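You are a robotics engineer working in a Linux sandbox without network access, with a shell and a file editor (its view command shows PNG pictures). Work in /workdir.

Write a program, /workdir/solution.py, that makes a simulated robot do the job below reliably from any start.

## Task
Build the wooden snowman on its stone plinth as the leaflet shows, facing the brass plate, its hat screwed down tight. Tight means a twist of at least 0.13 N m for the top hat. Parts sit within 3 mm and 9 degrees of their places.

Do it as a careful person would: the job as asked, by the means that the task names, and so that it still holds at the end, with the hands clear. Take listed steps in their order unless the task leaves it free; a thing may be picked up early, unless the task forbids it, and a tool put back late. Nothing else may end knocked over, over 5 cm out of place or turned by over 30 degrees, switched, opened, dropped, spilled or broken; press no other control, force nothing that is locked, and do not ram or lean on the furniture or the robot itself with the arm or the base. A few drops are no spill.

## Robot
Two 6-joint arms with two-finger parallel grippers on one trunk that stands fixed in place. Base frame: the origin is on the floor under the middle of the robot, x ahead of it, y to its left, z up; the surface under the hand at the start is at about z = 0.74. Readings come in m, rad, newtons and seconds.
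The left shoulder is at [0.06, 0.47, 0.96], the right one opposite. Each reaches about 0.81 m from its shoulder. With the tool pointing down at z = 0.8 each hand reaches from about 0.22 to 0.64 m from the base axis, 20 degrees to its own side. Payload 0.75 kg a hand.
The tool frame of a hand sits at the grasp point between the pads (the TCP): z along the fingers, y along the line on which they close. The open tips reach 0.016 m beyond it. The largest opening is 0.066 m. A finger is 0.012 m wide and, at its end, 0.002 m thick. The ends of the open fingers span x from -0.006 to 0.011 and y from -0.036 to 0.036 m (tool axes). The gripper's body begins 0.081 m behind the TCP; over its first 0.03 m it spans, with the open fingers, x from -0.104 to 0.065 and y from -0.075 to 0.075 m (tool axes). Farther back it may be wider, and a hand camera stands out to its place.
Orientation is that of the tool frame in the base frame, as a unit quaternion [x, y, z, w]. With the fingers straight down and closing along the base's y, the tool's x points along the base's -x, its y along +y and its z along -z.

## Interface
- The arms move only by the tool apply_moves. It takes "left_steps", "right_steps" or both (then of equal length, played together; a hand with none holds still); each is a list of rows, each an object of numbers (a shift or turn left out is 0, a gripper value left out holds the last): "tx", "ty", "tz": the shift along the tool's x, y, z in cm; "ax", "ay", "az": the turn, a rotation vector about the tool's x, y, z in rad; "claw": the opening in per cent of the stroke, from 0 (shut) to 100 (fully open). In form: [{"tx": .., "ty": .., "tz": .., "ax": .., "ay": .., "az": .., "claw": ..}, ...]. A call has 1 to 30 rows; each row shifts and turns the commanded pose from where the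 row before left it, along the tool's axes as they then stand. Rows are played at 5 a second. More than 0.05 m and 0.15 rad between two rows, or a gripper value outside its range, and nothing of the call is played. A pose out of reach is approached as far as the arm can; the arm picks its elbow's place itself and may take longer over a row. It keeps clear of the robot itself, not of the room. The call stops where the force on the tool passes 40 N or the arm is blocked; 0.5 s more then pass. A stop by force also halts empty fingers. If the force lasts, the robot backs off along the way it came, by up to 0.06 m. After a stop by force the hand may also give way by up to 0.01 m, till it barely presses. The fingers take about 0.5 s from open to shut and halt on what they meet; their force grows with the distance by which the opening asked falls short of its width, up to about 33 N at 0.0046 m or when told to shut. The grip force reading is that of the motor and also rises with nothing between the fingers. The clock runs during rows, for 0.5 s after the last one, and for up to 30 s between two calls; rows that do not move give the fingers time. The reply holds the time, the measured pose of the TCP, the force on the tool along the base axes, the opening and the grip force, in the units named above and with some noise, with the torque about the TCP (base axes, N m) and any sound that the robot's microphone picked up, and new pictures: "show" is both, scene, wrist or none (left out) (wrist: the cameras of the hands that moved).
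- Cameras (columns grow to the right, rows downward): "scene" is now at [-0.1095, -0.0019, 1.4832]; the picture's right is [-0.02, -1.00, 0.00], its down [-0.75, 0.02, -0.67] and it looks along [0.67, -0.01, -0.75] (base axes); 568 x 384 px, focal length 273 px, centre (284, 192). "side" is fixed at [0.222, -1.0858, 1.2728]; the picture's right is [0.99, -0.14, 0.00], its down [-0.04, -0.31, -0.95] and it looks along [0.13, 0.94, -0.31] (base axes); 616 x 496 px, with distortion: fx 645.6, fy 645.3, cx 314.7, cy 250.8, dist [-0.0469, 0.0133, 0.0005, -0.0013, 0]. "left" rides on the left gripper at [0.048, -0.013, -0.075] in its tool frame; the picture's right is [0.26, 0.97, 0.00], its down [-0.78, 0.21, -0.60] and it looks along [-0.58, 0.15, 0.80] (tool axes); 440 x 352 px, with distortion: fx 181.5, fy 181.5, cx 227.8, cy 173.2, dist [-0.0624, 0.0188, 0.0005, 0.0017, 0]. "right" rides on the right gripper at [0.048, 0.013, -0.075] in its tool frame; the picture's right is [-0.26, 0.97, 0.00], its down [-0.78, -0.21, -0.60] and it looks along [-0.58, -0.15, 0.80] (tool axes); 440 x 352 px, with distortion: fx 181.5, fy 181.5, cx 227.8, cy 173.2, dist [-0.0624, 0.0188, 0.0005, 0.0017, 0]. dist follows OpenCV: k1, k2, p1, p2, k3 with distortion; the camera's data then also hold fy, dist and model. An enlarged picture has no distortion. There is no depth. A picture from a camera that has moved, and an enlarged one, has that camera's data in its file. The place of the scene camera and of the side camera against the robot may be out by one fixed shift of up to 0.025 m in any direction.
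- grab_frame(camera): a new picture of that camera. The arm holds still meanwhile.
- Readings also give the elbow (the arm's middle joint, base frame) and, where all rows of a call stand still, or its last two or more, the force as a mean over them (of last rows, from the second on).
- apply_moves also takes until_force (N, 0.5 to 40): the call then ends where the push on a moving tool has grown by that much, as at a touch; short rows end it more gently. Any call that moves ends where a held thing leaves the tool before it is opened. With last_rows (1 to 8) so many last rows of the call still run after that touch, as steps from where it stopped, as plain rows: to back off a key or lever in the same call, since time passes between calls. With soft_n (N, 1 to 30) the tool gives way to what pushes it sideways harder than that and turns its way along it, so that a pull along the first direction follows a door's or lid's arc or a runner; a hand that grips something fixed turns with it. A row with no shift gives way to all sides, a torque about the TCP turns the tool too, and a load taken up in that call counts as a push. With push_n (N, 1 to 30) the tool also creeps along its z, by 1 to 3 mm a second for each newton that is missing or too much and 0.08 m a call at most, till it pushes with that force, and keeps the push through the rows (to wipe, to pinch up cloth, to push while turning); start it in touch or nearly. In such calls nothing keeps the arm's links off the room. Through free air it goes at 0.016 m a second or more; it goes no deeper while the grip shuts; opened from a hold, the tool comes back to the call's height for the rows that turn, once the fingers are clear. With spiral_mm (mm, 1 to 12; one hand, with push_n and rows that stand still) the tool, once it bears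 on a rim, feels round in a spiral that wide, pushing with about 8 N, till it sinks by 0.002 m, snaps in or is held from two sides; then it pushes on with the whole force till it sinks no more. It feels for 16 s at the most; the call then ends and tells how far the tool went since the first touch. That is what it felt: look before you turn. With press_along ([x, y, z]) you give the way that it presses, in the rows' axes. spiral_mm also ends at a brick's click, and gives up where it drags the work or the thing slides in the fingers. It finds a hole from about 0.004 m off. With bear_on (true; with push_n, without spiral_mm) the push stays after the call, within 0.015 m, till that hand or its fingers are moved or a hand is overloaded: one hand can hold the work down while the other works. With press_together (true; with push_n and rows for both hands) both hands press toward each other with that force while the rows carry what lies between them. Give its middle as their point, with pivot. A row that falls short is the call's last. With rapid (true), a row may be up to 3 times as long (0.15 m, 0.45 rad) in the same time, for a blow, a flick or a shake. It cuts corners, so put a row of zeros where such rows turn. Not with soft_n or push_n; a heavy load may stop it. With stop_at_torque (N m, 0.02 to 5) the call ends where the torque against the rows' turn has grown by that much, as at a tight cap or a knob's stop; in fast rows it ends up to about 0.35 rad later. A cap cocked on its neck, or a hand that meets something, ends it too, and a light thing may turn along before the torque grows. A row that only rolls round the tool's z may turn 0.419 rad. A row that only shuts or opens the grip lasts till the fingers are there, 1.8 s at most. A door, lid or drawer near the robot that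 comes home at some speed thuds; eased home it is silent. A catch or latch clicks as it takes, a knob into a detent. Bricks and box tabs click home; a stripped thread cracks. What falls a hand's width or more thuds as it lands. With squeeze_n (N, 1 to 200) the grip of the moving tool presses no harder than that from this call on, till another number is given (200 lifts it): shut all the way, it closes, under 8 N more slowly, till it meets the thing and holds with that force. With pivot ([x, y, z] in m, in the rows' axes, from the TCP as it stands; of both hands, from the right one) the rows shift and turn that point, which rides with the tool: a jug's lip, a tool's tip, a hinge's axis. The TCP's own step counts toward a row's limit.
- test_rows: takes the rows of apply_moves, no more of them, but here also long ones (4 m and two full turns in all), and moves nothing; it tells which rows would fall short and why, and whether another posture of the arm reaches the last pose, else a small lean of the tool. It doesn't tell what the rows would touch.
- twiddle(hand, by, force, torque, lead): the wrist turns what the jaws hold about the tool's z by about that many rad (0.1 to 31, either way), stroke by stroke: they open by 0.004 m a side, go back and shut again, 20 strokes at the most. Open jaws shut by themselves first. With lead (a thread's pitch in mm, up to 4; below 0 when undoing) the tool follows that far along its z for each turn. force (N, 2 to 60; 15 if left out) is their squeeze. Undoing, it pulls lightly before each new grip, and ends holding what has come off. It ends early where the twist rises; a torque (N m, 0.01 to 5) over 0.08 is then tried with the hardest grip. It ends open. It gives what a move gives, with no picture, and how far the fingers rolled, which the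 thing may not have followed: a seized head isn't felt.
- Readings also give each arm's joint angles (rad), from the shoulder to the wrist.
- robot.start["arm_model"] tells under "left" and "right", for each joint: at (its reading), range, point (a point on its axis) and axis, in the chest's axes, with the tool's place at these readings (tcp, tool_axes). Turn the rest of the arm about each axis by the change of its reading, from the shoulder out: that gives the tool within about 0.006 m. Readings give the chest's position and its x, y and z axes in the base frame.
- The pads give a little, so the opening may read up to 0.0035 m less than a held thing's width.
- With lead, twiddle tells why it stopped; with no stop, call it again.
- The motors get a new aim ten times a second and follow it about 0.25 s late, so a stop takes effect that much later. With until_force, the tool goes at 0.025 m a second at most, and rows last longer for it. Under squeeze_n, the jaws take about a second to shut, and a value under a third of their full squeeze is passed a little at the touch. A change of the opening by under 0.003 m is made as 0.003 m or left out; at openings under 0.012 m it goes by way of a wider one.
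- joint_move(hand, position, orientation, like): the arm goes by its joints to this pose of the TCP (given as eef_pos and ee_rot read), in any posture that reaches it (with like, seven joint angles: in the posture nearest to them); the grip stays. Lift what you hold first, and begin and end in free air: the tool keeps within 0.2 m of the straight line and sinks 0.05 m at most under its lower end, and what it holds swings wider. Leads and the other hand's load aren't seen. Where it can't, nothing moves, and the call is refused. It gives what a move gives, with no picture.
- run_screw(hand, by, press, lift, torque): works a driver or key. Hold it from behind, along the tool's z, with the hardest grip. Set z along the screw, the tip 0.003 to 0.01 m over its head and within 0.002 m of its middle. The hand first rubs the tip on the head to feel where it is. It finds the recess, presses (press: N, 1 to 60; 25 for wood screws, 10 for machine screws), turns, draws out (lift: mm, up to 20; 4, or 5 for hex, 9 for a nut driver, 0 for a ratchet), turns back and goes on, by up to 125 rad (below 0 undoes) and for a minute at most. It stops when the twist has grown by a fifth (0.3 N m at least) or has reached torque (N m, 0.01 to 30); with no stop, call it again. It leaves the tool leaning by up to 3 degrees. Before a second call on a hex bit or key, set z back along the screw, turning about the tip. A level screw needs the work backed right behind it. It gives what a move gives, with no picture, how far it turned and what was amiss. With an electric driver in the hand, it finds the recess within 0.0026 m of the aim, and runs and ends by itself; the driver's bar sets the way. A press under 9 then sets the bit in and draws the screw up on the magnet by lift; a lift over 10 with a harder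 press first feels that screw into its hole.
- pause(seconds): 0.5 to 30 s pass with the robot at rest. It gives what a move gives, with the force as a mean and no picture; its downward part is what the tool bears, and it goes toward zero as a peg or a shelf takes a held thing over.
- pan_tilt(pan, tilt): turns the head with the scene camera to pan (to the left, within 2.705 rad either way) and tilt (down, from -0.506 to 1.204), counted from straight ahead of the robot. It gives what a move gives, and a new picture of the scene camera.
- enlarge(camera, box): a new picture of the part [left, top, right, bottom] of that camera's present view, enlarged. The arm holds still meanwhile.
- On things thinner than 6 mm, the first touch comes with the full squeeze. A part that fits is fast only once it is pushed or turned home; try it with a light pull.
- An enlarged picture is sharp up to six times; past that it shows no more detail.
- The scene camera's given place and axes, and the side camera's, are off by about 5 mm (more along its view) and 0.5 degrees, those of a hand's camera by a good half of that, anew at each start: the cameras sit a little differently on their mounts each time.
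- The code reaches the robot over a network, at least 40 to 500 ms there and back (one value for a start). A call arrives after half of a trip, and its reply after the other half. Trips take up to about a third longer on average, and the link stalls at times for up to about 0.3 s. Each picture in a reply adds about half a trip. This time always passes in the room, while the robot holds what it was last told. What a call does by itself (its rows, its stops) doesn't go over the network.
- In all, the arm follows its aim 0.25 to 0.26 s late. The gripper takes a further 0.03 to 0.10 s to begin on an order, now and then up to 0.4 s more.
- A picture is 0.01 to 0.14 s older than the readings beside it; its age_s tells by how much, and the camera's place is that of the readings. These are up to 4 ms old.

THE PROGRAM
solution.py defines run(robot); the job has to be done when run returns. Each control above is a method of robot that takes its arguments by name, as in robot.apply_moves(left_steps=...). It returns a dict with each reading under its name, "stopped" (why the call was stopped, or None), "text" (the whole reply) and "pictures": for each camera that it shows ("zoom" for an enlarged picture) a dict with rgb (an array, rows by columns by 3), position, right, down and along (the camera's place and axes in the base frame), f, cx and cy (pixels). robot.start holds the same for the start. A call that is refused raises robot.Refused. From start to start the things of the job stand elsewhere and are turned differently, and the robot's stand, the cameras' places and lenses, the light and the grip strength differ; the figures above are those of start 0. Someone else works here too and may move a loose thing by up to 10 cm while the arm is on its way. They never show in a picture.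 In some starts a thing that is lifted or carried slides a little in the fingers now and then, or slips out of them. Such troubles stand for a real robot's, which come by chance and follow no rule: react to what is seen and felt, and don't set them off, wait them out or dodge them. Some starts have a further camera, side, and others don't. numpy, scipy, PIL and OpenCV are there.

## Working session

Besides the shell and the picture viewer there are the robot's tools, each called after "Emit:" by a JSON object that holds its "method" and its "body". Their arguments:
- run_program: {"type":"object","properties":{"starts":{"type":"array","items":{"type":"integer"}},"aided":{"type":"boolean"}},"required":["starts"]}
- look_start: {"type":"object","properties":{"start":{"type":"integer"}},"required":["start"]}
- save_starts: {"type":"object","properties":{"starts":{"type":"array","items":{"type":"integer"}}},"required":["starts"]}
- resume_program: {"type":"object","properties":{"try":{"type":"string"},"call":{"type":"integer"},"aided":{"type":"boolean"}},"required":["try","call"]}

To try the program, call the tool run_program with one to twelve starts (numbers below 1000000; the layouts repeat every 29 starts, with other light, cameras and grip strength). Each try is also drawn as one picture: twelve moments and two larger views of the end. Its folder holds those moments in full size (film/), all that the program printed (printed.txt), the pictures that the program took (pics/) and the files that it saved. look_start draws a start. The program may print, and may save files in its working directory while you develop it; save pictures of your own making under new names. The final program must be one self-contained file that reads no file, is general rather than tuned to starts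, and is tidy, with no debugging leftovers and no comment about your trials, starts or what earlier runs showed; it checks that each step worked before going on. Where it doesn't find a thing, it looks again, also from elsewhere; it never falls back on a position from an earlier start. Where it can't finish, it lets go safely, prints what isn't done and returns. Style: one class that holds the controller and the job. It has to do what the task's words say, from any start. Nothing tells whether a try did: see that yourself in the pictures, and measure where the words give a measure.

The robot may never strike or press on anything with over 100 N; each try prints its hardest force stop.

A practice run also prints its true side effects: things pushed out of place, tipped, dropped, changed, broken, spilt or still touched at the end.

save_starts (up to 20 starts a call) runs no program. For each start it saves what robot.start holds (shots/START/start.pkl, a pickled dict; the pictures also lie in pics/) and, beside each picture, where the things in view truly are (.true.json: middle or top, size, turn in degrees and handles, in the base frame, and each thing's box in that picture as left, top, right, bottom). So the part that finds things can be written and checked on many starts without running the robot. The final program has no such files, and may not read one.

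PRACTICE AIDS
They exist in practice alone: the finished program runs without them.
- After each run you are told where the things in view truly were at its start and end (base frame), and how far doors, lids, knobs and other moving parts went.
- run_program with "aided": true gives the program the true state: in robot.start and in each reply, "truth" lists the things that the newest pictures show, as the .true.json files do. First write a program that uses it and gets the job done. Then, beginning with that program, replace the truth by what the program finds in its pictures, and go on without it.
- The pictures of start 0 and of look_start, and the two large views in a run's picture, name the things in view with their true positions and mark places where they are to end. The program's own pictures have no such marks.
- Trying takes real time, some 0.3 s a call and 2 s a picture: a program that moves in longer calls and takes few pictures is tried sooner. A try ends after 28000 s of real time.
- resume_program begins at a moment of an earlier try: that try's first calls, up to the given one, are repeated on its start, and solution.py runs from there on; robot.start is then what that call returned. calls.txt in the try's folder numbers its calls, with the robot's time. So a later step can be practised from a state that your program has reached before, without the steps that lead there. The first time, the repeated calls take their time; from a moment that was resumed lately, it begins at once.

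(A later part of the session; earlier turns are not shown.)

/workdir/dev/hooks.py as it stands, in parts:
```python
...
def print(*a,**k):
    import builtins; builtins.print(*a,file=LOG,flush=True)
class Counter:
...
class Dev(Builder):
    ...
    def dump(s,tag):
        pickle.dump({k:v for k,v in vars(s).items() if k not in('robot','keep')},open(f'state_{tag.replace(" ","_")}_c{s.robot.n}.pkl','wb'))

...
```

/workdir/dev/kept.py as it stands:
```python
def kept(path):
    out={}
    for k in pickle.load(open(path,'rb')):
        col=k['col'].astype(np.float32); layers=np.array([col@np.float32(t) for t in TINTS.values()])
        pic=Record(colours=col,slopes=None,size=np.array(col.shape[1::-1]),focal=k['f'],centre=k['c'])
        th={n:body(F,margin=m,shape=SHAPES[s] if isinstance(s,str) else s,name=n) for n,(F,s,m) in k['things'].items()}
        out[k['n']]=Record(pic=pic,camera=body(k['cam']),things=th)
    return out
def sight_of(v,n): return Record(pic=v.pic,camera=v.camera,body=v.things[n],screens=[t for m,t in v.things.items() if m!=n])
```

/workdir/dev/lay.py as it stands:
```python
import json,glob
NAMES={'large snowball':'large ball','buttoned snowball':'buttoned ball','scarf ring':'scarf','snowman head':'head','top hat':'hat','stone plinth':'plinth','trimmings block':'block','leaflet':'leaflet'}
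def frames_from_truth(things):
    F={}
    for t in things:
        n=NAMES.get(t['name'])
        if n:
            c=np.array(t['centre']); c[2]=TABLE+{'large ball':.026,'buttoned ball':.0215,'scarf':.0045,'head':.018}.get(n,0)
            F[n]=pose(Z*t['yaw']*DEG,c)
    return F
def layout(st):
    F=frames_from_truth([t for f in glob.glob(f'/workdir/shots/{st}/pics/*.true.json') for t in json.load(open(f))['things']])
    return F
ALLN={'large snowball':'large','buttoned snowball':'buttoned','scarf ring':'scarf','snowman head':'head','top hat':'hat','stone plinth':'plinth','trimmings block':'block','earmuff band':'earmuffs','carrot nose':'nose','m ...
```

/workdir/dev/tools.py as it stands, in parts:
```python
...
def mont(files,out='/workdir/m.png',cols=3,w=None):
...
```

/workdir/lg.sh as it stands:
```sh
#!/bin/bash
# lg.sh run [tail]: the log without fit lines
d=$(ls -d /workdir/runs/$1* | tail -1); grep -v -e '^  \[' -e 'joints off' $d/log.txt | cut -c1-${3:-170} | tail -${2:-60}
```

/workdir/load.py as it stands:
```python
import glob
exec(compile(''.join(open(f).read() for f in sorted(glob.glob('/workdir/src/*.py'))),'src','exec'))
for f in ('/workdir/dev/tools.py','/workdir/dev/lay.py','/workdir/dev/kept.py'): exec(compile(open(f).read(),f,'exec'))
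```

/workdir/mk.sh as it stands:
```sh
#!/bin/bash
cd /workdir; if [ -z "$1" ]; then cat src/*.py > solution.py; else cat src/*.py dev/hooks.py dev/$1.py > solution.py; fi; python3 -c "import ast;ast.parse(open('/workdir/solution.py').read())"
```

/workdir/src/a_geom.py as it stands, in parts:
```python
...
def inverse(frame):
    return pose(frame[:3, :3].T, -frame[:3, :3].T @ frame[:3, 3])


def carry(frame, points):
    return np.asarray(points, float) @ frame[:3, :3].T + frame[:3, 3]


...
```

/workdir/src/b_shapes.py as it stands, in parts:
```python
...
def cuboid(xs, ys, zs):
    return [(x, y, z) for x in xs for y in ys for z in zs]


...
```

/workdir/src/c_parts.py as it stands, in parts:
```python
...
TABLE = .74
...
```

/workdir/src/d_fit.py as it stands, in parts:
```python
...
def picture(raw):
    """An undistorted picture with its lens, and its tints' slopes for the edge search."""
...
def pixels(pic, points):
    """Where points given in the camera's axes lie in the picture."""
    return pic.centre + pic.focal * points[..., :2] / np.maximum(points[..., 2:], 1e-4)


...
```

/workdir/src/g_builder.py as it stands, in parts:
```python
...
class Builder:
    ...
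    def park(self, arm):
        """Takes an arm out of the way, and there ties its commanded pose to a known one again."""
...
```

Emit:
{"method": "resume_program", "body": {"try": "026_start2", "call": 453, "aided": true}}

```text
start 2: the program ran to its end; ended at 900 s after 258 calls; force stops 0; side effects: none; picture: runs/031_start2/film.png
truly, at the start (base frame, m): stone plinth middle [0.405, 0.121, 0.834], turned -94.0 degrees; large snowball middle [0.275, 0.191, 0.766], turned -101.0 degrees; buttoned snowball middle [0.369, 0.37, 0.762], turned 13.0 degrees; snowman head middle [0.474, 0.282, 0.758], turned 48.0 degrees; scarf ring middle [0.372, 0.294, 0.744], turned -160.0 degrees; earmuff band middle [0.362, -0.137, 0.783], turned -95.0 degrees; carrot nose middle [0.235, -0.092, 0.788], turned -95.0 degrees; mitten arm middle [0.314, -0.098, 0.784], turned -95.0 degrees; mitten arm middle [0.308, -0.168, 0.784], turned -95.0 degrees; toy broom middle [0.416, -0.108, 0.806], turned -95.0 degrees; tall fir tree middle [0.413, -0.177, 0.798], turned -95.0 degrees; top hat middle [0.54, 0.183, 0.756], turned -75.0 degrees; trimmings block middle [0.336, -0.135, 0.771], turned -95.0 degrees; leaflet middle [0.707, 0.136, 0.873], turned -92.0 degrees
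truly, at the end (base frame, m): stone plinth middle [0.405, 0.121, 0.834], turned -94.0 degrees; large snowball middle [0.419, 0.12, 0.798], turned -94.0 degrees; buttoned snowball middle [0.419, 0.12, 0.845], turned -94.0 degrees; snowman head middle [0.419, 0.12, 0.894], turned -95.0 degrees; scarf ring middle [0.419, 0.12, 0.871], turned -5.0 degrees; earmuff band middle [0.419, 0.12, 0.9], turned -96.0 degrees; carrot nose middle [0.388, 0.123, 0.899], turned -119.0 degrees; mitten arm middle [0.421, 0.159, 0.866], turned -95.0 degrees; mitten arm middle [0.417, 0.082, 0.866], turned -71.0 degrees; toy broom middle [0.374, 0.192, 0.814], turned -51.0 degrees; tall fir tree middle [0.367, 0.055, 0.806], turned -49.0 degrees; top hat middle [0.419, 0.121, 0.932], turned -109.0 degrees; trimmings block middle [0.335, -0.135, 0.771], turned -94.0 degrees; leaflet middle [0.707, 0.136, 0.873], turned -92.0 degrees; big white pom-pom middle [0.53, -0.457, 0.778], turned -90.0 degrees; big green pom-pom middle [0.53, -0.523, 0.778], turned -90.0 degrees
```

```bash
cd /workdir; ./lg.sh 031 220 150 | sed "s/'//g"
```

```text
MISFIT hat [   0.      0.      0.    -36.13  129.59 -180.5 ]
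PLAN hat 0.6049027494794309 left 14.999999999999996 0.0305
      true [(snowma, -94.0), (earmuf, -94.0), (mitten, -95.0), (mitten, -90.0), (top ha, -75.0)]
      true [(snowma, -94.0), (earmuf, -94.0), (mitten, -95.0), (mitten, -90.0), (top ha, -75.0)]
      true [(snowma, -94.0), (earmuf, -94.0), (mitten, -95.0), (mitten, -90.0), (top ha, -75.0)]
take off 1 [-0.   -0.09  0.04] [-0.84 -0.59  0.03]
width 0.0288 0.0305
      true [(snowma, -94.0), (earmuf, -94.0), (mitten, -95.0), (mitten, -90.0), (top ha, -75.0)]
in hand [ 0.59 -0.79  0.03  1.32  0.56  0.12] 0.0288
PLACE 0 1 0.37500000000000006
      true [(snowma, -94.0), (earmuf, -94.0), (mitten, -95.0), (mitten, -90.0), (top ha, -79.0)]
      true [(snowma, -94.0), (earmuf, -94.0), (mitten, -95.0), (mitten, -90.0), (top ha, -79.0)]
steer 22.5 [-0.43  0.62  0.19 -1.27  0.12 21.13] [0. 0.] -93.6
      true [(snowma, -94.0), (earmuf, -94.0), (mitten, -95.0), (mitten, -90.0), (top ha, -79.0)]
steer 19.5 [-0.29 -0.    0.26  0.32 -0.19 19.37] [ 0. -0.] -93.6
      true [(snowma, -94.0), (earmuf, -94.0), (mitten, -95.0), (mitten, -90.0), (top ha, -79.0)]
steer 18.0 [ 0.27  0.2   0.04 -0.55  0.28 17.99] [ 0. -0.] -93.6
      true [(snowma, -94.0), (earmuf, -94.0), (mitten, -95.0), (mitten, -90.0), (top ha, -79.0)]
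steer 17.0 [ 0.04  0.   -0.15 -0.64 -0.11 17.25] [ 0. -0.] -93.6
      true [(snowma, -94.0), (earmuf, -94.0), (mitten, -95.0), (mitten, -90.0), (top ha, -79.0)]
steer 16.5 [ 0.16 -0.24  0.36  1.18  1.6  16.32] [ 0. -0.] -93.6
      true [(snowma, -94.0), (earmuf, -94.0), (mitten, -95.0), (mitten, -90.0), (top ha, -79.0)]
steer 16.5 [-0.06  0.11  0.05 -0.02 -0.13 16.56] [ 0. -0.] -93.6
      true [(snowma, -94.0), (earmuf, -94.0), (mitten, -95.0), (mitten, -90.0), (top ha, -79.0)]
steer 11.5 [ 0.03  0.07  0.08 -0.37 -0.25 12.17] [ 0. -0.] -93.6
      true [(snowma, -94.0), (earmuf, -94.0), (mitten, -95.0), (mitten, -90.0), (top ha, -79.0)]
steer 8.5 [ 0.1   0.04  0.14 -0.24 -0.07  8.51] [ 0. -0.] -93.6
      true [(snowma, -94.0), (earmuf, -94.0), (mitten, -95.0), (mitten, -90.0), (top ha, -79.0)]
steer 3.5 [-0.15 -0.2  -0.02  0.1   0.    4.38] [ 0. -0.] -93.6
      true [(snowma, -94.0), (earmuf, -94.0), (mitten, -95.0), (mitten, -90.0), (top ha, -79.0)]
left [-0.06  0.18 -0.11  0.03 -0.01  4.37]
MISFIT hat [-0.06  0.18 -0.    0.03 -0.01 -0.13]
STROKE 0.8174487814914302 left 8.537736462515939e-07 5.497787143782138
      true [(snowma, -94.0), (earmuf, -94.0), (mitten, -95.0), (mitten, -90.0), (top ha, -79.0)]
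      true [(snowma, -94.0), (earmuf, -94.0), (mitten, -95.0), (mitten, -90.0), (top ha, -79.0)]
      true [(snowma, -94.0), (earmuf, -94.0), (mitten, -95.0), (mitten, -90.0), (top ha, -79.0)]
take off 1 [ 0.06  0.32 -0.11] [ 0.68 -0.11  0.28]
width 0.0284 0.0305
   twist 0.0717568911156267 0.0717568911156267
   twist 0.06440907516313261 0.06808298313937966
   twist 0.0759807477832038 0.0717568911156267
   twist 0.04902950373335744 0.06808298313937966
      true [(snowma, -94.0), (earmuf, -94.0), (mitten, -95.0), (mitten, -89.0), (top ha, -16.0)]
hat [-0.02  0.06 -0.   -0.03 -0.03  4.93]
      true [(snowma, -94.0), (earmuf, -94.0), (mitten, -95.0), (mitten, -89.0), (top ha, -16.0)]
take off 1 [-0.09  0.26 -0.05] [0.65 0.21 0.47]
width 0.029 0.0305
   twist 0.0570026023827375 0.06440907516313261
   twist 0.032716963285104546 0.06070583877293506
   twist 0.07337243313742436 0.06440907516313261
   twist 0.03907024458478491 0.06070583877293506
      true [(snowma, -94.0), (earmuf, -94.0), (mitten, -95.0), (mitten, -89.0), (top ha, 47.0)]
hat [ 0.02  0.02 -0.   -0.07 -0.02  4.69]
      true [(snowma, -94.0), (earmuf, -94.0), (mitten, -95.0), (mitten, -89.0), (top ha, 47.0)]
take off 1 [-0.2   0.06  0.01] [ 0.54 -0.15 -0.32]
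width 0.029 0.0305
   twist 0.08027029472657106 0.06440907516313261
   twist 0.058925403516446734 0.061667239339789674
   twist 0.06152888725347494 0.06152888725347494
   twist 0.09791691516704645 0.06296898120830377
      true [(snowma, -94.0), (earmuf, -94.0), (mitten, -95.0), (mitten, -87.0), (top ha, 108.0)]
hat [ 0.06  0.   -0.   -0.08 -0.01  4.19]
take off 0 [-0.06 -0.18 -0.59] [ 0.18  0.12 -0.4 ]
width 0.029 0.0305
   twist 0.06609307070461776 0.06440907516313261
   twist 0.03899430877637914 0.06296898120830377
   twist 0.036247068429477045 0.06152888725347494
   twist 0.08091163701786044 0.06296898120830377
      true [(snowma, -94.0), (earmuf, -94.0), (mitten, -95.0), (mitten, -86.0), (top ha, 168.0)]
hat [ 0.1  -0.02 -0.   -0.08 -0.01  3.34]
take off 0 [ 0.27 -0.24 -0.67] [ 0.8  -0.16  0.42]
width 0.0293 0.0305
   twist 0.022607516689212105 0.06152888725347494
   twist 0.06498122815367169 0.06296898120830377
   twist 0.08900231197423333 0.06440907516313261
   twist 0.3320414673757171 0.06469515165840214
   rise 0.1775693206609706
   rise 0.1773710002098291
   rise 0.22653916392590415
      true [(snowma, -95.0), (earmuf, -96.0), (mitten, -96.0), (mitten, -78.0), (top ha, -109.0)]
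MISFIT tree [ -0.02  -0.4   -0.   229.6   60.5   -7.24]
PLAN tree 0.16656050176456177 right 40.000000000000014 0.0232
take off 1 [-0.01 -0.07 -0.08] [-0.71  0.54  0.06]
width 0.0229 0.0232
draw 0.003 [-0.17  0.45  0.   -0.75 -0.17  3.33] [-0.   -0.   -0.04 -0.12 -0.11  0.  ]
draw 0.007 [-0.28  0.06 -0.14  0.67 -0.71  6.78] [-0.   -0.   -0.02 -0.08  0.01  0.  ]
draw 0.011 [-0.06  0.02  0.05  0.17 -0.32 11.89] [ 0.    0.    0.01 -0.01 -0.03  0.  ]
draw 0.015 [-0.18  0.09  0.07 -0.15 -0.8  15.32] [ 0.    0.    0.06 -0.11  0.29  0.  ]
draw 0.019 [-0.25 -0.09 -0.05  0.56 -1.19 18.5 ] [ 0.    0.    0.14 -0.09  0.1   0.  ]
in hand [-0.21  0.4  -0.03 -0.5   0.03 -0.68] 0.022
PLACE 0 3 0.14065153903067495
steer 23.0 [ 0.34 -0.    0.09 -1.25  0.45 22.66] [0. 0.] -93.7
steer 20.0 [-0.11  0.12 -0.02  0.12  0.26 19.68] [ 0. -0.] -93.7
steer 18.5 [-0.09  0.08  0.15  0.28 -0.57 17.3 ] [ 0. -0.] -93.7
steer 17.5 [-0.06 -0.13 -0.1   0.53  0.08 17.58] [ 0. -0.] -93.8
steer 12.0 [ 0.33 -0.13 -0.14  0.17  1.45 15.91] [ 0. -0.] -93.7
steer 9.0 [ 0.24 -0.22  0.13  0.07  2.06 15.95] [ 0. -0.] -93.7
steer 21.0 [-0.21 -0.   -0.07  0.43  0.3  20.55] [ 0. -0.] -93.7
steer 20.0 [-0.1   0.03  0.08 -0.33 -0.36 19.42] [-0.4  -1.02] -93.7
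steer 18.5 [ 0.03  0.03 -0.11  0.12 -0.1  18.64] [-0.4  -1.02] -93.7
steer 12.0 [ 0.15 -0.08  0.01  0.12  0.56 13.66] [-0.4  -1.02] -93.7
steer 9.0 [ 0.07 -0.07 -0.    0.25  0.56  9.52] [-0.4  -1.02] -93.7
steer 1.3 [ 0.15  0.03 -0.32  0.53  0.42  1.58] [-0.4  -1.02] -93.7
steer -1.0 [ 0.24  0.33 -0.82  0.35  0.97  0.51] [-0.4  -1.02] -93.7
left [ 0.09  0.16 -0.78  0.08 -0.03  0.99]
MISFIT tree [ 0.09  0.16 -0.    0.08 -0.03  0.99]
MISFIT broom [  2.98   0.64  -0.   295.18  61.36  -6.88]
PLAN broom 0.7931604406435147 left 40.000000000000014 0.012400000000000001
take off 1 [-0.15 -0.18 -0.05] [-0.19 -0.42  0.24]
width 0.0134 0.012400000000000001
draw 0.003 [ 0.66 -0.24  0.14  0.55  1.37  4.01] [-0.    0.01  0.18 -0.36  0.18 -0.01]
draw 0.007 [ 0.55 -0.14 -0.07  0.31  1.4   7.36] [-0.    0.01  0.22 -0.51 -0.04 -0.  ]
draw 0.011 [ 0.31 -0.1  -0.05  0.06  1.48 11.02] [-0.    0.01  0.26 -0.63 -0.04 -0.01]
draw 0.015 [-0.42  0.34 -0.33 -0.11 -0.01 15.54] [-0.    0.01  0.15 -0.63  0.04 -0.01]
draw 0.019 [-0.13  0.03 -0.22  1.37  0.59 19.58] [-0.    0.01  0.28 -0.62  0.03 -0.01]
draw 0.023 [-0.04 -0.07 -0.27  2.1  -0.15 23.61] [-0.    0.02  0.32 -0.47 -0.16  0.  ]
in hand [ 0.26 -0.14  0.12  0.03  0.22  0.64] 0.013
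PLACE 0 3 0.006130855884783823
steer 26.0 [-0.1   0.3   0.09 -0.62 -0.46 26.16] [0. 0.] -93.8
steer 23.0 [-0.2   0.28 -0.21 -0.35 -0.96 23.11] [ 0. -0.] -93.8
steer 21.5 [-0.04 -0.14 -0.06  0.52 -0.05 22.12] [ 0. -0.] -93.8
steer 15.0 [-0.05  0.08 -0.47  1.2   0.48 19.36] [ 0. -0.] -93.7
steer 12.0 [ 0.07  0.12 -0.45  1.99  1.89 19.05] [ 0. -0.] -93.8
steer 24.0 [-0.18  0.05  0.15 -0.74  0.22 23.29] [ 0. -0.] -93.8
steer 23.0 [-0.11  0.21  0.31 -1.07  0.69 22.6 ] [-0.45 -1.  ] -93.8
steer 21.5 [-0.11  0.13  0.09 -0.2  -0.17 21.77] [-0.45 -1.  ] -93.8
steer 15.0 [ 0.38 -0.05  0.    0.54  1.39 16.01] [-0.45 -1.  ] -93.8
steer 12.0 [ 0.32 -0.1   0.02  0.49  1.44 13.1 ] [-0.45 -1.  ] -93.8
steer 5.4 [-0.02 -0.31 -0.06  0.49  0.42  5.59] [-0.45 -1.  ] -93.8
steer -1.0 [ 0.05  0.65 -0.05  0.33  0.32  1.23] [-0.45 -1.  ] -93.7
steer -3.0 [ 0.2   0.01 -0.05  0.8   1.34 -0.25] [-0.45 -1.  ] -93.7
left [-0.88 -1.04  0.15  0.07 -0.02 -0.09]
MISFIT broom [-0.88 -1.04  0.    0.07 -0.02 -0.09]
```

```bash
cd /workdir; cat > dev/e11.py <<'EOF'
def run(robot):
    b=Dev(Counter(robot))
    for arm in b.arms: b.park(arm)
    raw=b.robot.pan_tilt(pan=0,tilt=.95)['pictures']['scene']
    pic=picture(raw)
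    places=pixels(pic,carry(inverse(pic.told),cuboid((.17,.8),(-.58,.58),(TABLE,TABLE+.15))))
    low,high=np.maximum(places.min(0),0).astype(int),np.minimum(places.max(0),pic.size).astype(int)
    step=pic.size//4
    count=np.ceil((high-low)/step).astype(int)
    print(low,high,count,raw['f'])
    tiles=[]
    for x in np.linspace(low[0],high[0]-step[0],count[0]).astype(int):
        for y in np.linspace(low[1],high[1]-step[1],count[1]).astype(int):
            box=[int(v) for v in (x,y,x+step[0],y+step[1])]
            t=b.robot.enlarge(camera='scene',box=box)['pictures']['zoom']; tiles.append((box,t)); print(box,t['rgb'].shape,t['f'],t['cx'],t['cy'])
    pickle.dump((raw,tiles),open('tiles.pkl','wb'))
EOF
./mk.sh e11
```

```text
(no output)
```

Emit:
{"method": "run_program", "body": {"starts": [0,1,4,7,8,11,12,15,18]}}

```text
start 0: the program ran to its end; ended at 16 s after 13 calls; force stops 0; side effects: none; picture: runs/032_start0/film.png
truly, at the start (base frame, m): stone plinth middle [0.437, 0.054, 0.834], turned 61.0 degrees; large snowball middle [0.28, 0.221, 0.766], turned -107.0 degrees; buttoned snowball middle [0.358, 0.317, 0.762], turned 147.0 degrees; snowman head middle [0.444, 0.25, 0.758], turned -66.0 degrees; scarf ring middle [0.493, 0.322, 0.744], turned 54.0 degrees; earmuff band middle [0.446, -0.178, 0.783], turned -96.0 degrees; carrot nose middle [0.321, -0.129, 0.788], turned -96.0 degrees; mitten arm middle [0.4, -0.137, 0.784], turned -96.0 degrees; mitten arm middle [0.392, -0.207, 0.784], turned -96.0 degrees; toy broom middle [0.502, -0.149, 0.806], turned -96.0 degrees; tall fir tree middle [0.496, -0.218, 0.798], turned -96.0 degrees; top hat middle [0.523, 0.221, 0.756], turned -116.0 degrees; trimmings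 block middle [0.421, -0.175, 0.771], turned -96.0 degrees
truly, at the end (base frame, m): stone plinth middle [0.437, 0.054, 0.834], turned 61.0 degrees; large snowball middle [0.28, 0.221, 0.766], turned -107.0 degrees; buttoned snowball middle [0.358, 0.317, 0.762], turned 147.0 degrees; snowman head middle [0.444, 0.25, 0.758], turned -66.0 degrees; scarf ring middle [0.493, 0.322, 0.744], turned 54.0 degrees; earmuff band middle [0.446, -0.178, 0.783], turned -96.0 degrees; carrot nose middle [0.321, -0.129, 0.788], turned -96.0 degrees; mitten arm middle [0.4, -0.137, 0.784], turned -96.0 degrees; mitten arm middle [0.392, -0.207, 0.784], turned -96.0 degrees; toy broom middle [0.502, -0.149, 0.806], turned -96.0 degrees; tall fir tree middle [0.496, -0.218, 0.798], turned -96.0 degrees; top hat middle [0.523, 0.221, 0.756], turned -116.0 degrees; big white pom-pom middle [0.53, -0.507, 0.778], turned -90.0 degrees; big green pom-pom middle [0.53, -0.573, 0.778], turned -90.0 degrees; big red pom-pom middle [0.595, -0.507, 0.778], turned -90.0 degrees; big white pom-pom middle [0.595, -0.573, 0.778], turned -90.0 degrees

start 1: the program ran to its end; ended at 13 s after 13 calls; force stops 0; side effects: none; picture: runs/032_start1/film.png
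truly, at the start (base frame, m): stone plinth middle [0.416, -0.114, 0.834], turned -176.0 degrees; large snowball middle [0.333, 0.01, 0.766], turned 178.0 degrees; buttoned snowball middle [0.365, 0.085, 0.762], turned -81.0 degrees; snowman head middle [0.329, 0.209, 0.758], turned 9.0 degrees; scarf ring middle [0.399, 0.188, 0.744], turned 123.0 degrees; earmuff band middle [0.446, -0.31, 0.783], turned -81.0 degrees; carrot nose middle [0.312, -0.297, 0.788], turned -81.0 degrees; mitten arm middle [0.39, -0.284, 0.784], turned -81.0 degrees; mitten arm middle [0.401, -0.353, 0.784], turned -81.0 degrees; toy broom middle [0.492, -0.268, 0.806], turned -81.0 degrees; tall fir tree middle [0.505, -0.336, 0.798], turned -81.0 degrees; top hat middle [0.496, 0.06, 0.756], turned 51.0 degrees; trimmings block middle [0.42, -0.314, 0.771], turned -81.0 degrees; leaflet middle [0.683, -0.089, 0.873], turned -94.0 degrees
truly, at the end (base frame, m): stone plinth middle [0.416, -0.114, 0.834], turned -176.0 degrees; large snowball middle [0.333, 0.01, 0.766], turned 178.0 degrees; buttoned snowball middle [0.365, 0.085, 0.762], turned -81.0 degrees; snowman head middle [0.329, 0.209, 0.758], turned 9.0 degrees; scarf ring middle [0.399, 0.188, 0.744], turned 123.0 degrees; earmuff band middle [0.446, -0.31, 0.783], turned -81.0 degrees; carrot nose middle [0.312, -0.297, 0.788], turned -81.0 degrees; mitten arm middle [0.39, -0.284, 0.784], turned -81.0 degrees; mitten arm middle [0.401, -0.353, 0.784], turned -81.0 degrees; toy broom middle [0.492, -0.268, 0.806], turned -81.0 degrees; tall fir tree middle [0.505, -0.336, 0.798], turned -81.0 degrees; top hat middle [0.496, 0.06, 0.756], turned 51.0 degrees; trimmings block middle [0.42, -0.314, 0.771], turned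 -81.0 degrees; big white pom-pom middle [0.53, -0.657, 0.778], turned -90.0 degrees

start 4: the program ran to its end; ended at 16 s after 13 calls; force stops 0; side effects: none; picture: runs/032_start4/film.png
truly, at the start (base frame, m): stone plinth middle [0.393, -0.097, 0.834], turned -92.0 degrees; large snowball middle [0.269, 0.088, 0.766], turned -85.0 degrees; buttoned snowball middle [0.524, 0.168, 0.762], turned 121.0 degrees; snowman head middle [0.419, 0.177, 0.758], turned -11.0 degrees; scarf ring middle [0.538, -0.035, 0.744], turned -170.0 degrees; earmuff band middle [0.403, -0.289, 0.783], turned -86.0 degrees; carrot nose middle [0.271, -0.262, 0.788], turned -86.0 degrees; mitten arm middle [0.35, -0.257, 0.784], turned -86.0 degrees; mitten arm middle [0.354, -0.327, 0.784], turned -86.0 degrees; toy broom middle [0.453, -0.252, 0.806], turned -86.0 degrees; tall fir tree middle [0.459, -0.321, 0.798], turned -86.0 degrees; top hat middle [0.347, 0.089, 0.756], turned -84.0 degrees; trimmings block middle [0.377, -0.291, 0.771], turned -86.0 degrees; big white pom-pom middle [0.53, -0.657, 0.778], turned -90.0 degrees; leaflet middle [0.725, -0.125, 0.873], turned -102.0 degrees; big red pom-pom middle [0.595, -0.657, 0.778], turned -90.0 degrees
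truly, at the end (base frame, m): stone plinth middle [0.393, -0.097, 0.834], turned -92.0 degrees; large snowball middle [0.269, 0.088, 0.766], turned -85.0 degrees; buttoned snowball middle [0.524, 0.168, 0.762], turned 121.0 degrees; snowman head middle [0.419, 0.177, 0.758], turned -11.0 degrees; scarf ring middle [0.538, -0.035, 0.744], turned -170.0 degrees; earmuff band middle [0.403, -0.289, 0.783], turned -86.0 degrees; carrot nose middle [0.271, -0.262, 0.788], turned -86.0 degrees; mitten arm middle [0.35, -0.257, 0.784], turned -86.0 degrees; mitten arm middle [0.354, -0.327, 0.784], turned -86.0 degrees; toy broom middle [0.453, -0.252, 0.806], turned -86.0 degrees; tall fir tree middle [0.459, -0.321, 0.798], turned -86.0 degrees; top hat middle [0.347, 0.089, 0.756], turned -84.0 degrees; trimmings block middle [0.377, -0.291, 0.771], turned -86.0 degrees; big white pom-pom middle [0.53, -0.657, 0.778], turned -90.0 degrees

start 7: the program ran to its end; ended at 16 s after 13 calls; force stops 0; side effects: none; picture: runs/032_start7/film.png
truly, at the start (base frame, m): stone plinth middle [0.423, 0.073, 0.834], turned -85.0 degrees; large snowball middle [0.334, 0.248, 0.766], turned 17.0 degrees; buttoned snowball middle [0.506, 0.253, 0.762], turned 26.0 degrees; snowman head middle [0.562, 0.14, 0.758], turned 57.0 degrees; scarf ring middle [0.515, 0.345, 0.744], turned -85.0 degrees; earmuff band middle [0.464, -0.185, 0.783], turned -75.0 degrees; carrot nose middle [0.329, -0.185, 0.788], turned -75.0 degrees; mitten arm middle [0.406, -0.164, 0.784], turned -75.0 degrees; mitten arm middle [0.424, -0.232, 0.784], turned -75.0 degrees; toy broom middle [0.506, -0.139, 0.806], turned -75.0 degrees; tall fir tree middle [0.526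, -0.205, 0.798], turned -75.0 degrees; top hat middle [0.578, 0.02, 0.756], turned 125.0 degrees; trimmings block middle [0.439, -0.192, 0.771], turned -75.0 degrees; leaflet middle [0.758, 0.104, 0.873], turned -89.0 degrees
truly, at the end (base frame, m): stone plinth middle [0.423, 0.073, 0.834], turned -85.0 degrees; large snowball middle [0.334, 0.248, 0.766], turned 17.0 degrees; buttoned snowball middle [0.506, 0.253, 0.762], turned 26.0 degrees; snowman head middle [0.562, 0.14, 0.758], turned 57.0 degrees; scarf ring middle [0.515, 0.345, 0.744], turned -85.0 degrees; earmuff band middle [0.464, -0.185, 0.783], turned -75.0 degrees; carrot nose middle [0.329, -0.185, 0.788], turned -75.0 degrees; mitten arm middle [0.406, -0.164, 0.784], turned -75.0 degrees; mitten arm middle [0.424, -0.232, 0.784], turned -75.0 degrees; toy broom middle [0.506, -0.139, 0.806], turned -75.0 degrees; tall fir tree middle [0.526, -0.205, 0.798], turned -75.0 degrees; top hat middle [0.578, 0.02, 0.756], turned 125.0 degrees; big white pom-pom middle [0.58, -0.507, 0.778], turned -90.0 degrees; big green pom-pom middle [0.58, -0.573, 0.778], turned -90.0 degrees

start 8: the program ran to its end; ended at 14 s after 13 calls; force stops 0; side effects: none; picture: runs/032_start8/film.png
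truly, at the start (base frame, m): stone plinth middle [0.38, 0.004, 0.834], turned -95.0 degrees; large snowball middle [0.53, 0.086, 0.766], turned 96.0 degrees; buttoned snowball middle [0.281, 0.258, 0.762], turned -157.0 degrees; snowman head middle [0.432, 0.276, 0.758], turned -5.0 degrees; scarf ring middle [0.363, 0.207, 0.744], turned -68.0 degrees; earmuff band middle [0.437, -0.24, 0.783], turned -106.0 degrees; carrot nose middle [0.321, -0.17, 0.788], turned -106.0 degrees; mitten arm middle [0.397, -0.192, 0.784], turned -106.0 degrees; mitten arm middle [0.378, -0.259, 0.784], turned -106.0 degrees; toy broom middle [0.496, -0.221, 0.806], turned -106.0 degrees; tall fir tree middle [0.479, -0.288, 0.798], turned -106.0 degrees; top hat middle [0.511, 0.186, 0.756], turned 107.0 degrees; trimmings block middle [0.412, -0.233, 0.771], turned -106.0 degrees
truly, at the end (base frame, m): stone plinth middle [0.38, 0.004, 0.834], turned -95.0 degrees; large snowball middle [0.53, 0.086, 0.766], turned 96.0 degrees; buttoned snowball middle [0.281, 0.258, 0.762], turned -157.0 degrees; snowman head middle [0.432, 0.276, 0.758], turned -5.0 degrees; scarf ring middle [0.363, 0.207, 0.744], turned -68.0 degrees; earmuff band middle [0.437, -0.24, 0.783], turned -106.0 degrees; carrot nose middle [0.321, -0.17, 0.788], turned -106.0 degrees; mitten arm middle [0.397, -0.192, 0.784], turned -106.0 degrees; mitten arm middle [0.378, -0.259, 0.784], turned -106.0 degrees; toy broom middle [0.496, -0.221, 0.806], turned -106.0 degrees; tall fir tree middle [0.479, -0.288, 0.798], turned -106.0 degrees; top hat middle [0.511, 0.186, 0.756], turned 107.0 degrees; big white pom-pom middle [0.53, -0.557, 0.778], turned -90.0 degrees; big green pom-pom middle [0.53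, -0.623, 0.778], turned -90.0 degrees; big red pom-pom middle [0.595, -0.557, 0.778], turned -90.0 degrees

start 11: the program ran to its end; ended at 13 s after 11 calls; force stops 0; side effects: none; picture: runs/032_start11/film.png
truly, at the start (base frame, m): stone plinth middle [0.429, 0.042, 0.834], turned -96.0 degrees; large snowball middle [0.445, 0.217, 0.766], turned 98.0 degrees; buttoned snowball middle [0.353, 0.224, 0.762], turned 76.0 degrees; snowman head middle [0.586, 0.227, 0.758], turned -113.0 degrees; scarf ring middle [0.464, 0.317, 0.744], turned -92.0 degrees; earmuff band middle [0.447, -0.157, 0.783], turned -81.0 degrees; carrot nose middle [0.312, -0.144, 0.788], turned -80.0 degrees; mitten arm middle [0.391, -0.131, 0.784], turned -81.0 degrees; mitten arm middle [0.402, -0.2, 0.784], turned -81.0 degrees; toy broom middle [0.492, -0.115, 0.806], turned -80.0 degrees; tall fir tree middle [0.506, -0.183, 0.798], turned -81.0 degrees; top hat middle [0.553, -0.013, 0.756], turned -111.0 degrees; trimmings block middle [0.421, -0.161, 0.771], turned -81.0 degrees
truly, at the end (base frame, m): stone plinth middle [0.429, 0.042, 0.834], turned -96.0 degrees; large snowball middle [0.445, 0.217, 0.766], turned 98.0 degrees; buttoned snowball middle [0.353, 0.224, 0.762], turned 76.0 degrees; snowman head middle [0.586, 0.227, 0.758], turned -113.0 degrees; scarf ring middle [0.464, 0.317, 0.744], turned -92.0 degrees; earmuff band middle [0.447, -0.157, 0.783], turned -81.0 degrees; carrot nose middle [0.312, -0.144, 0.788], turned -80.0 degrees; mitten arm middle [0.391, -0.131, 0.784], turned -81.0 degrees; mitten arm middle [0.402, -0.2, 0.784], turned -81.0 degrees; toy broom middle [0.492, -0.115, 0.806], turned -80.0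 degrees; tall fir tree middle [0.506, -0.183, 0.798], turned -81.0 degrees; top hat middle [0.553, -0.013, 0.756], turned -111.0 degrees; big white pom-pom middle [0.58, -0.507, 0.778], turned -90.0 degrees; big green pom-pom middle [0.58, -0.573, 0.778], turned -90.0 degrees

start 12: the program ran to its end; ended at 15 s after 13 calls; force stops 0; side effects: none; picture: runs/032_start12/film.png
truly, at the start (base frame, m): stone plinth middle [0.371, 0.11, 0.834], turned -5.0 degrees; large snowball middle [0.327, 0.265, 0.766], turned -44.0 degrees; buttoned snowball middle [0.427, 0.328, 0.762], turned 64.0 degrees; snowman head middle [0.548, 0.11, 0.758], turned -66.0 degrees; scarf ring middle [0.512, 0.33, 0.744], turned -143.0 degrees; earmuff band middle [0.376, -0.07, 0.783], turned -88.0 degrees; carrot nose middle [0.244, -0.04, 0.788], turned -88.0 degrees; mitten arm middle [0.324, -0.037, 0.784], turned -88.0 degrees; mitten arm middle [0.327, -0.107, 0.784], turned -88.0 degrees; toy broom middle [0.426, -0.033, 0.806], turned -88.0 degrees; tall fir tree middle [0.431, -0.102, 0.798], turned -88.0 degrees; top hat middle [0.535, 0.237, 0.756], turned 113.0 degrees; trimmings block middle [0.35, -0.071, 0.771], turned -88.0 degrees; big white pom-pom middle [0.53, -0.457, 0.778], turned -90.0 degrees; big red pom-pom middle [0.595, -0.457, 0.778], turned -90.0 degrees; leaflet middle [0.72, 0.106, 0.873], turned -97.0 degrees
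truly, at the end (base frame, m): stone plinth middle [0.371, 0.11, 0.834], turned -5.0 degrees; large snowball middle [0.327, 0.265, 0.766], turned -44.0 degrees; buttoned snowball middle [0.427, 0.328, 0.762], turned 64.0 degrees; snowman head middle [0.548, 0.11, 0.758], turned -66.0 degrees; scarf ring middle [0.512, 0.33, 0.744], turned -143.0 degrees; earmuff band middle [0.376, -0.07, 0.783], turned -88.0 degrees; carrot nose middle [0.244, -0.04, 0.788], turned -88.0 degrees; mitten arm middle [0.324, -0.037, 0.784], turned -88.0 degrees; mitten arm middle [0.327, -0.107, 0.784], turned -88.0 degrees; toy broom middle [0.426, -0.033, 0.806], turned -88.0 degrees; tall fir tree middle [0.431, -0.102, 0.798], turned -88.0 degrees; top hat middle [0.535, 0.237, 0.756], turned 113.0 degrees; big white pom-pom middle [0.53, -0.457, 0.778], turned -90.0 degrees; big green pom-pom middle [0.53, -0.523, 0.778], turned -90.0 degrees; big red pom-pom middle [0.595, -0.457, 0.778], turned -90.0 degrees; big white pom-pom middle [0.595, -0.523, 0.778], turned -90.0 degrees

start 15: the program ran to its end; ended at 14 s after 11 calls; force stops 0; side effects: none; picture: runs/032_start15/film.png
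truly, at the start (base frame, m): stone plinth middle [0.436, 0.05, 0.834], turned -108.0 degrees; large snowball middle [0.35, 0.256, 0.766], turned -53.0 degrees; buttoned snowball middle [0.582, 0.274, 0.762], turned 159.0 degrees; snowman head middle [0.594, 0.178, 0.758], turned 135.0 degrees; scarf ring middle [0.439, 0.239, 0.744], turned 151.0 degrees; earmuff band middle [0.417, -0.153, 0.783], turned -86.0 degrees; carrot nose middle [0.284, -0.128, 0.788], turned -86.0 degrees; mitten arm middle [0.363, -0.122, 0.784], turned -86.0 degrees; mitten arm middle [0.368, -0.192, 0.784], turned -86.0 degrees; toy broom middle [0.466, -0.115, 0.806], turned -86.0 degrees; tall fir tree middle [0.473, -0.184, 0.798], turned -86.0 degrees; top hat middle [0.563, -0.13, 0.756], turned -5.0 degrees; trimmings block middle [0.391, -0.155, 0.771], turned -86.0 degrees
truly, at the end (base frame, m): stone plinth middle [0.436, 0.05, 0.834], turned -108.0 degrees; large snowball middle [0.35, 0.256, 0.766], turned -53.0 degrees; buttoned snowball middle [0.582, 0.274, 0.762], turned 159.0 degrees; snowman head middle [0.594, 0.178, 0.758], turned 135.0 degrees; scarf ring middle [0.439, 0.239, 0.744], turned 151.0 degrees; earmuff band middle [0.417, -0.153, 0.783], turned -86.0 degrees; carrot nose middle [0.284, -0.128, 0.788], turned -86.0 degrees; mitten arm middle [0.363, -0.122, 0.784], turned -86.0 degrees; mitten arm middle [0.368, -0.192, 0.784], turned -86.0 degrees; toy broom middle [0.466, -0.115, 0.806], turned -86.0 degrees; tall fir tree middle [0.473, -0.184, 0.798], turned -86.0 degrees; top hat middle [0.563, -0.13, 0.756], turned -5.0 degrees; big white pom-pom middle [0.58, -0.507, 0.778], turned -90.0 degrees; big green pom-pom middle [0.58, -0.573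, 0.778], turned -90.0 degrees

start 18: the program ran to its end; ended at 14 s after 13 calls; force stops 0; side effects: none; picture: runs/032_start18/film.png
truly, at the start (base frame, m): stone plinth middle [0.393, -0.001, 0.834], turned -89.0 degrees; large snowball middle [0.525, 0.195, 0.766], turned 121.0 degrees; buttoned snowball middle [0.549, 0.06, 0.762], turned 151.0 degrees; snowman head middle [0.337, 0.18, 0.758], turned -31.0 degrees; scarf ring middle [0.64, 0.261, 0.744], turned -132.0 degrees; earmuff band middle [0.464, -0.234, 0.783], turned -103.0 degrees; carrot nose middle [0.345, -0.17, 0.788], turned -103.0 degrees; mitten arm middle [0.422, -0.188, 0.784], turned -103.0 degrees; mitten arm middle [0.407, -0.256, 0.784], turned -103.0 degrees; toy broom middle [0.523, -0.212, 0.806], turned -103.0 degrees; tall fir tree middle [0.509, -0.28, 0.798], turned -103.0 degrees; top hat middle [0.384, 0.271, 0.756], turned -110.0 degrees; trimmings block middle [0.439, -0.228, 0.771], turned -103.0 degrees
truly, at the end (base frame, m): stone plinth middle [0.393, -0.001, 0.834], turned -89.0 degrees; large snowball middle [0.525, 0.195, 0.766], turned 121.0 degrees; buttoned snowball middle [0.549, 0.06, 0.762], turned 151.0 degrees; snowman head middle [0.337, 0.18, 0.758], turned -31.0 degrees; scarf ring middle [0.64, 0.261, 0.744], turned -132.0 degrees; earmuff band middle [0.464, -0.234, 0.783], turned -103.0 degrees; carrot nose middle [0.345, -0.17, 0.788], turned -103.0 degrees; mitten arm middle [0.422, -0.188, 0.784], turned -103.0 degrees; mitten arm middle [0.407, -0.256, 0.784], turned -103.0 degrees; toy broom middle [0.523, -0.212, 0.806], turned -103.0 degrees; tall fir tree middle [0.509, -0.28, 0.798], turned -103.0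 degrees; top hat middle [0.384, 0.271, 0.756], turned -110.0 degrees; big white pom-pom middle [0.53, -0.557, 0.778], turned -90.0 degrees; big green pom-pom middle [0.53, -0.623, 0.778], turned -90.0 degrees; big red pom-pom middle [0.595, -0.557, 0.778], turned -90.0 degrees
```

```bash
cd /workdir; head -3 runs/032_start0/log.txt | cut -c1-200; cat runs/032_start11/log.txt | grep -v joints; cat > t17.py <<'EOF'
exec(open('/workdir/load.py').read())
def mosaic(st):
    raw,tiles=pickle.load(open(f'/workdir/runs/032_start{st}/tiles.pkl','rb'))
    low=np.min([b[:2] for b,t in tiles],0); high=np.max([b[2:] for b,t in tiles],0)
    M=np.zeros((*(4*(high-low))[::-1],3),np.uint8)
    for b,t in tiles:
        x,y=4*(np.array(b[:2])-low); M[y:y+384,x:x+568]=t['rgb']
    return dict(raw,rgb=M,f=raw['f']*4,cx=(raw['cx']-low[0])*4,cy=(raw['cy']-low[1])*4)
STS=[0,1,4,7,8,11,12,15,18]
if __name__=='__main__':
    mont([cv2.resize(mosaic(s)['rgb'][...,::-1],(660,380),interpolation=cv2.INTER_AREA) for s in STS],cols=3)
EOF
python3 t17.py
```

```text
   joints off [-28  -7  -1  25  -4 -20] rows 19 lags [[0, 0, 0, -3, 0, 0], [3, 2, 0, 0, 1, 3]]
   joints off [-14 -10   0  20  -7  -3] rows 17 lags [[0, 0, 0, 0, 0, 0], [3, 3, 0, 0, 2, 1]]
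[36 81] [529 260] [4 2] 272.6
[74 97] [491 249] [3 2] 230.9
[74, 97, 216, 193] (384, 568, 3) 923.6 840.0 380.0
[74, 153, 216, 249] (384, 568, 3) 923.6 840.0 156.0
[211, 97, 353, 193] (384, 568, 3) 923.6 292.0 380.0
[211, 153, 353, 249] (384, 568, 3) 923.6 292.0 156.0
[349, 97, 491, 193] (384, 568, 3) 923.6 -260.0 380.0
[349, 153, 491, 249] (384, 568, 3) 923.6 -260.0 156.0
```

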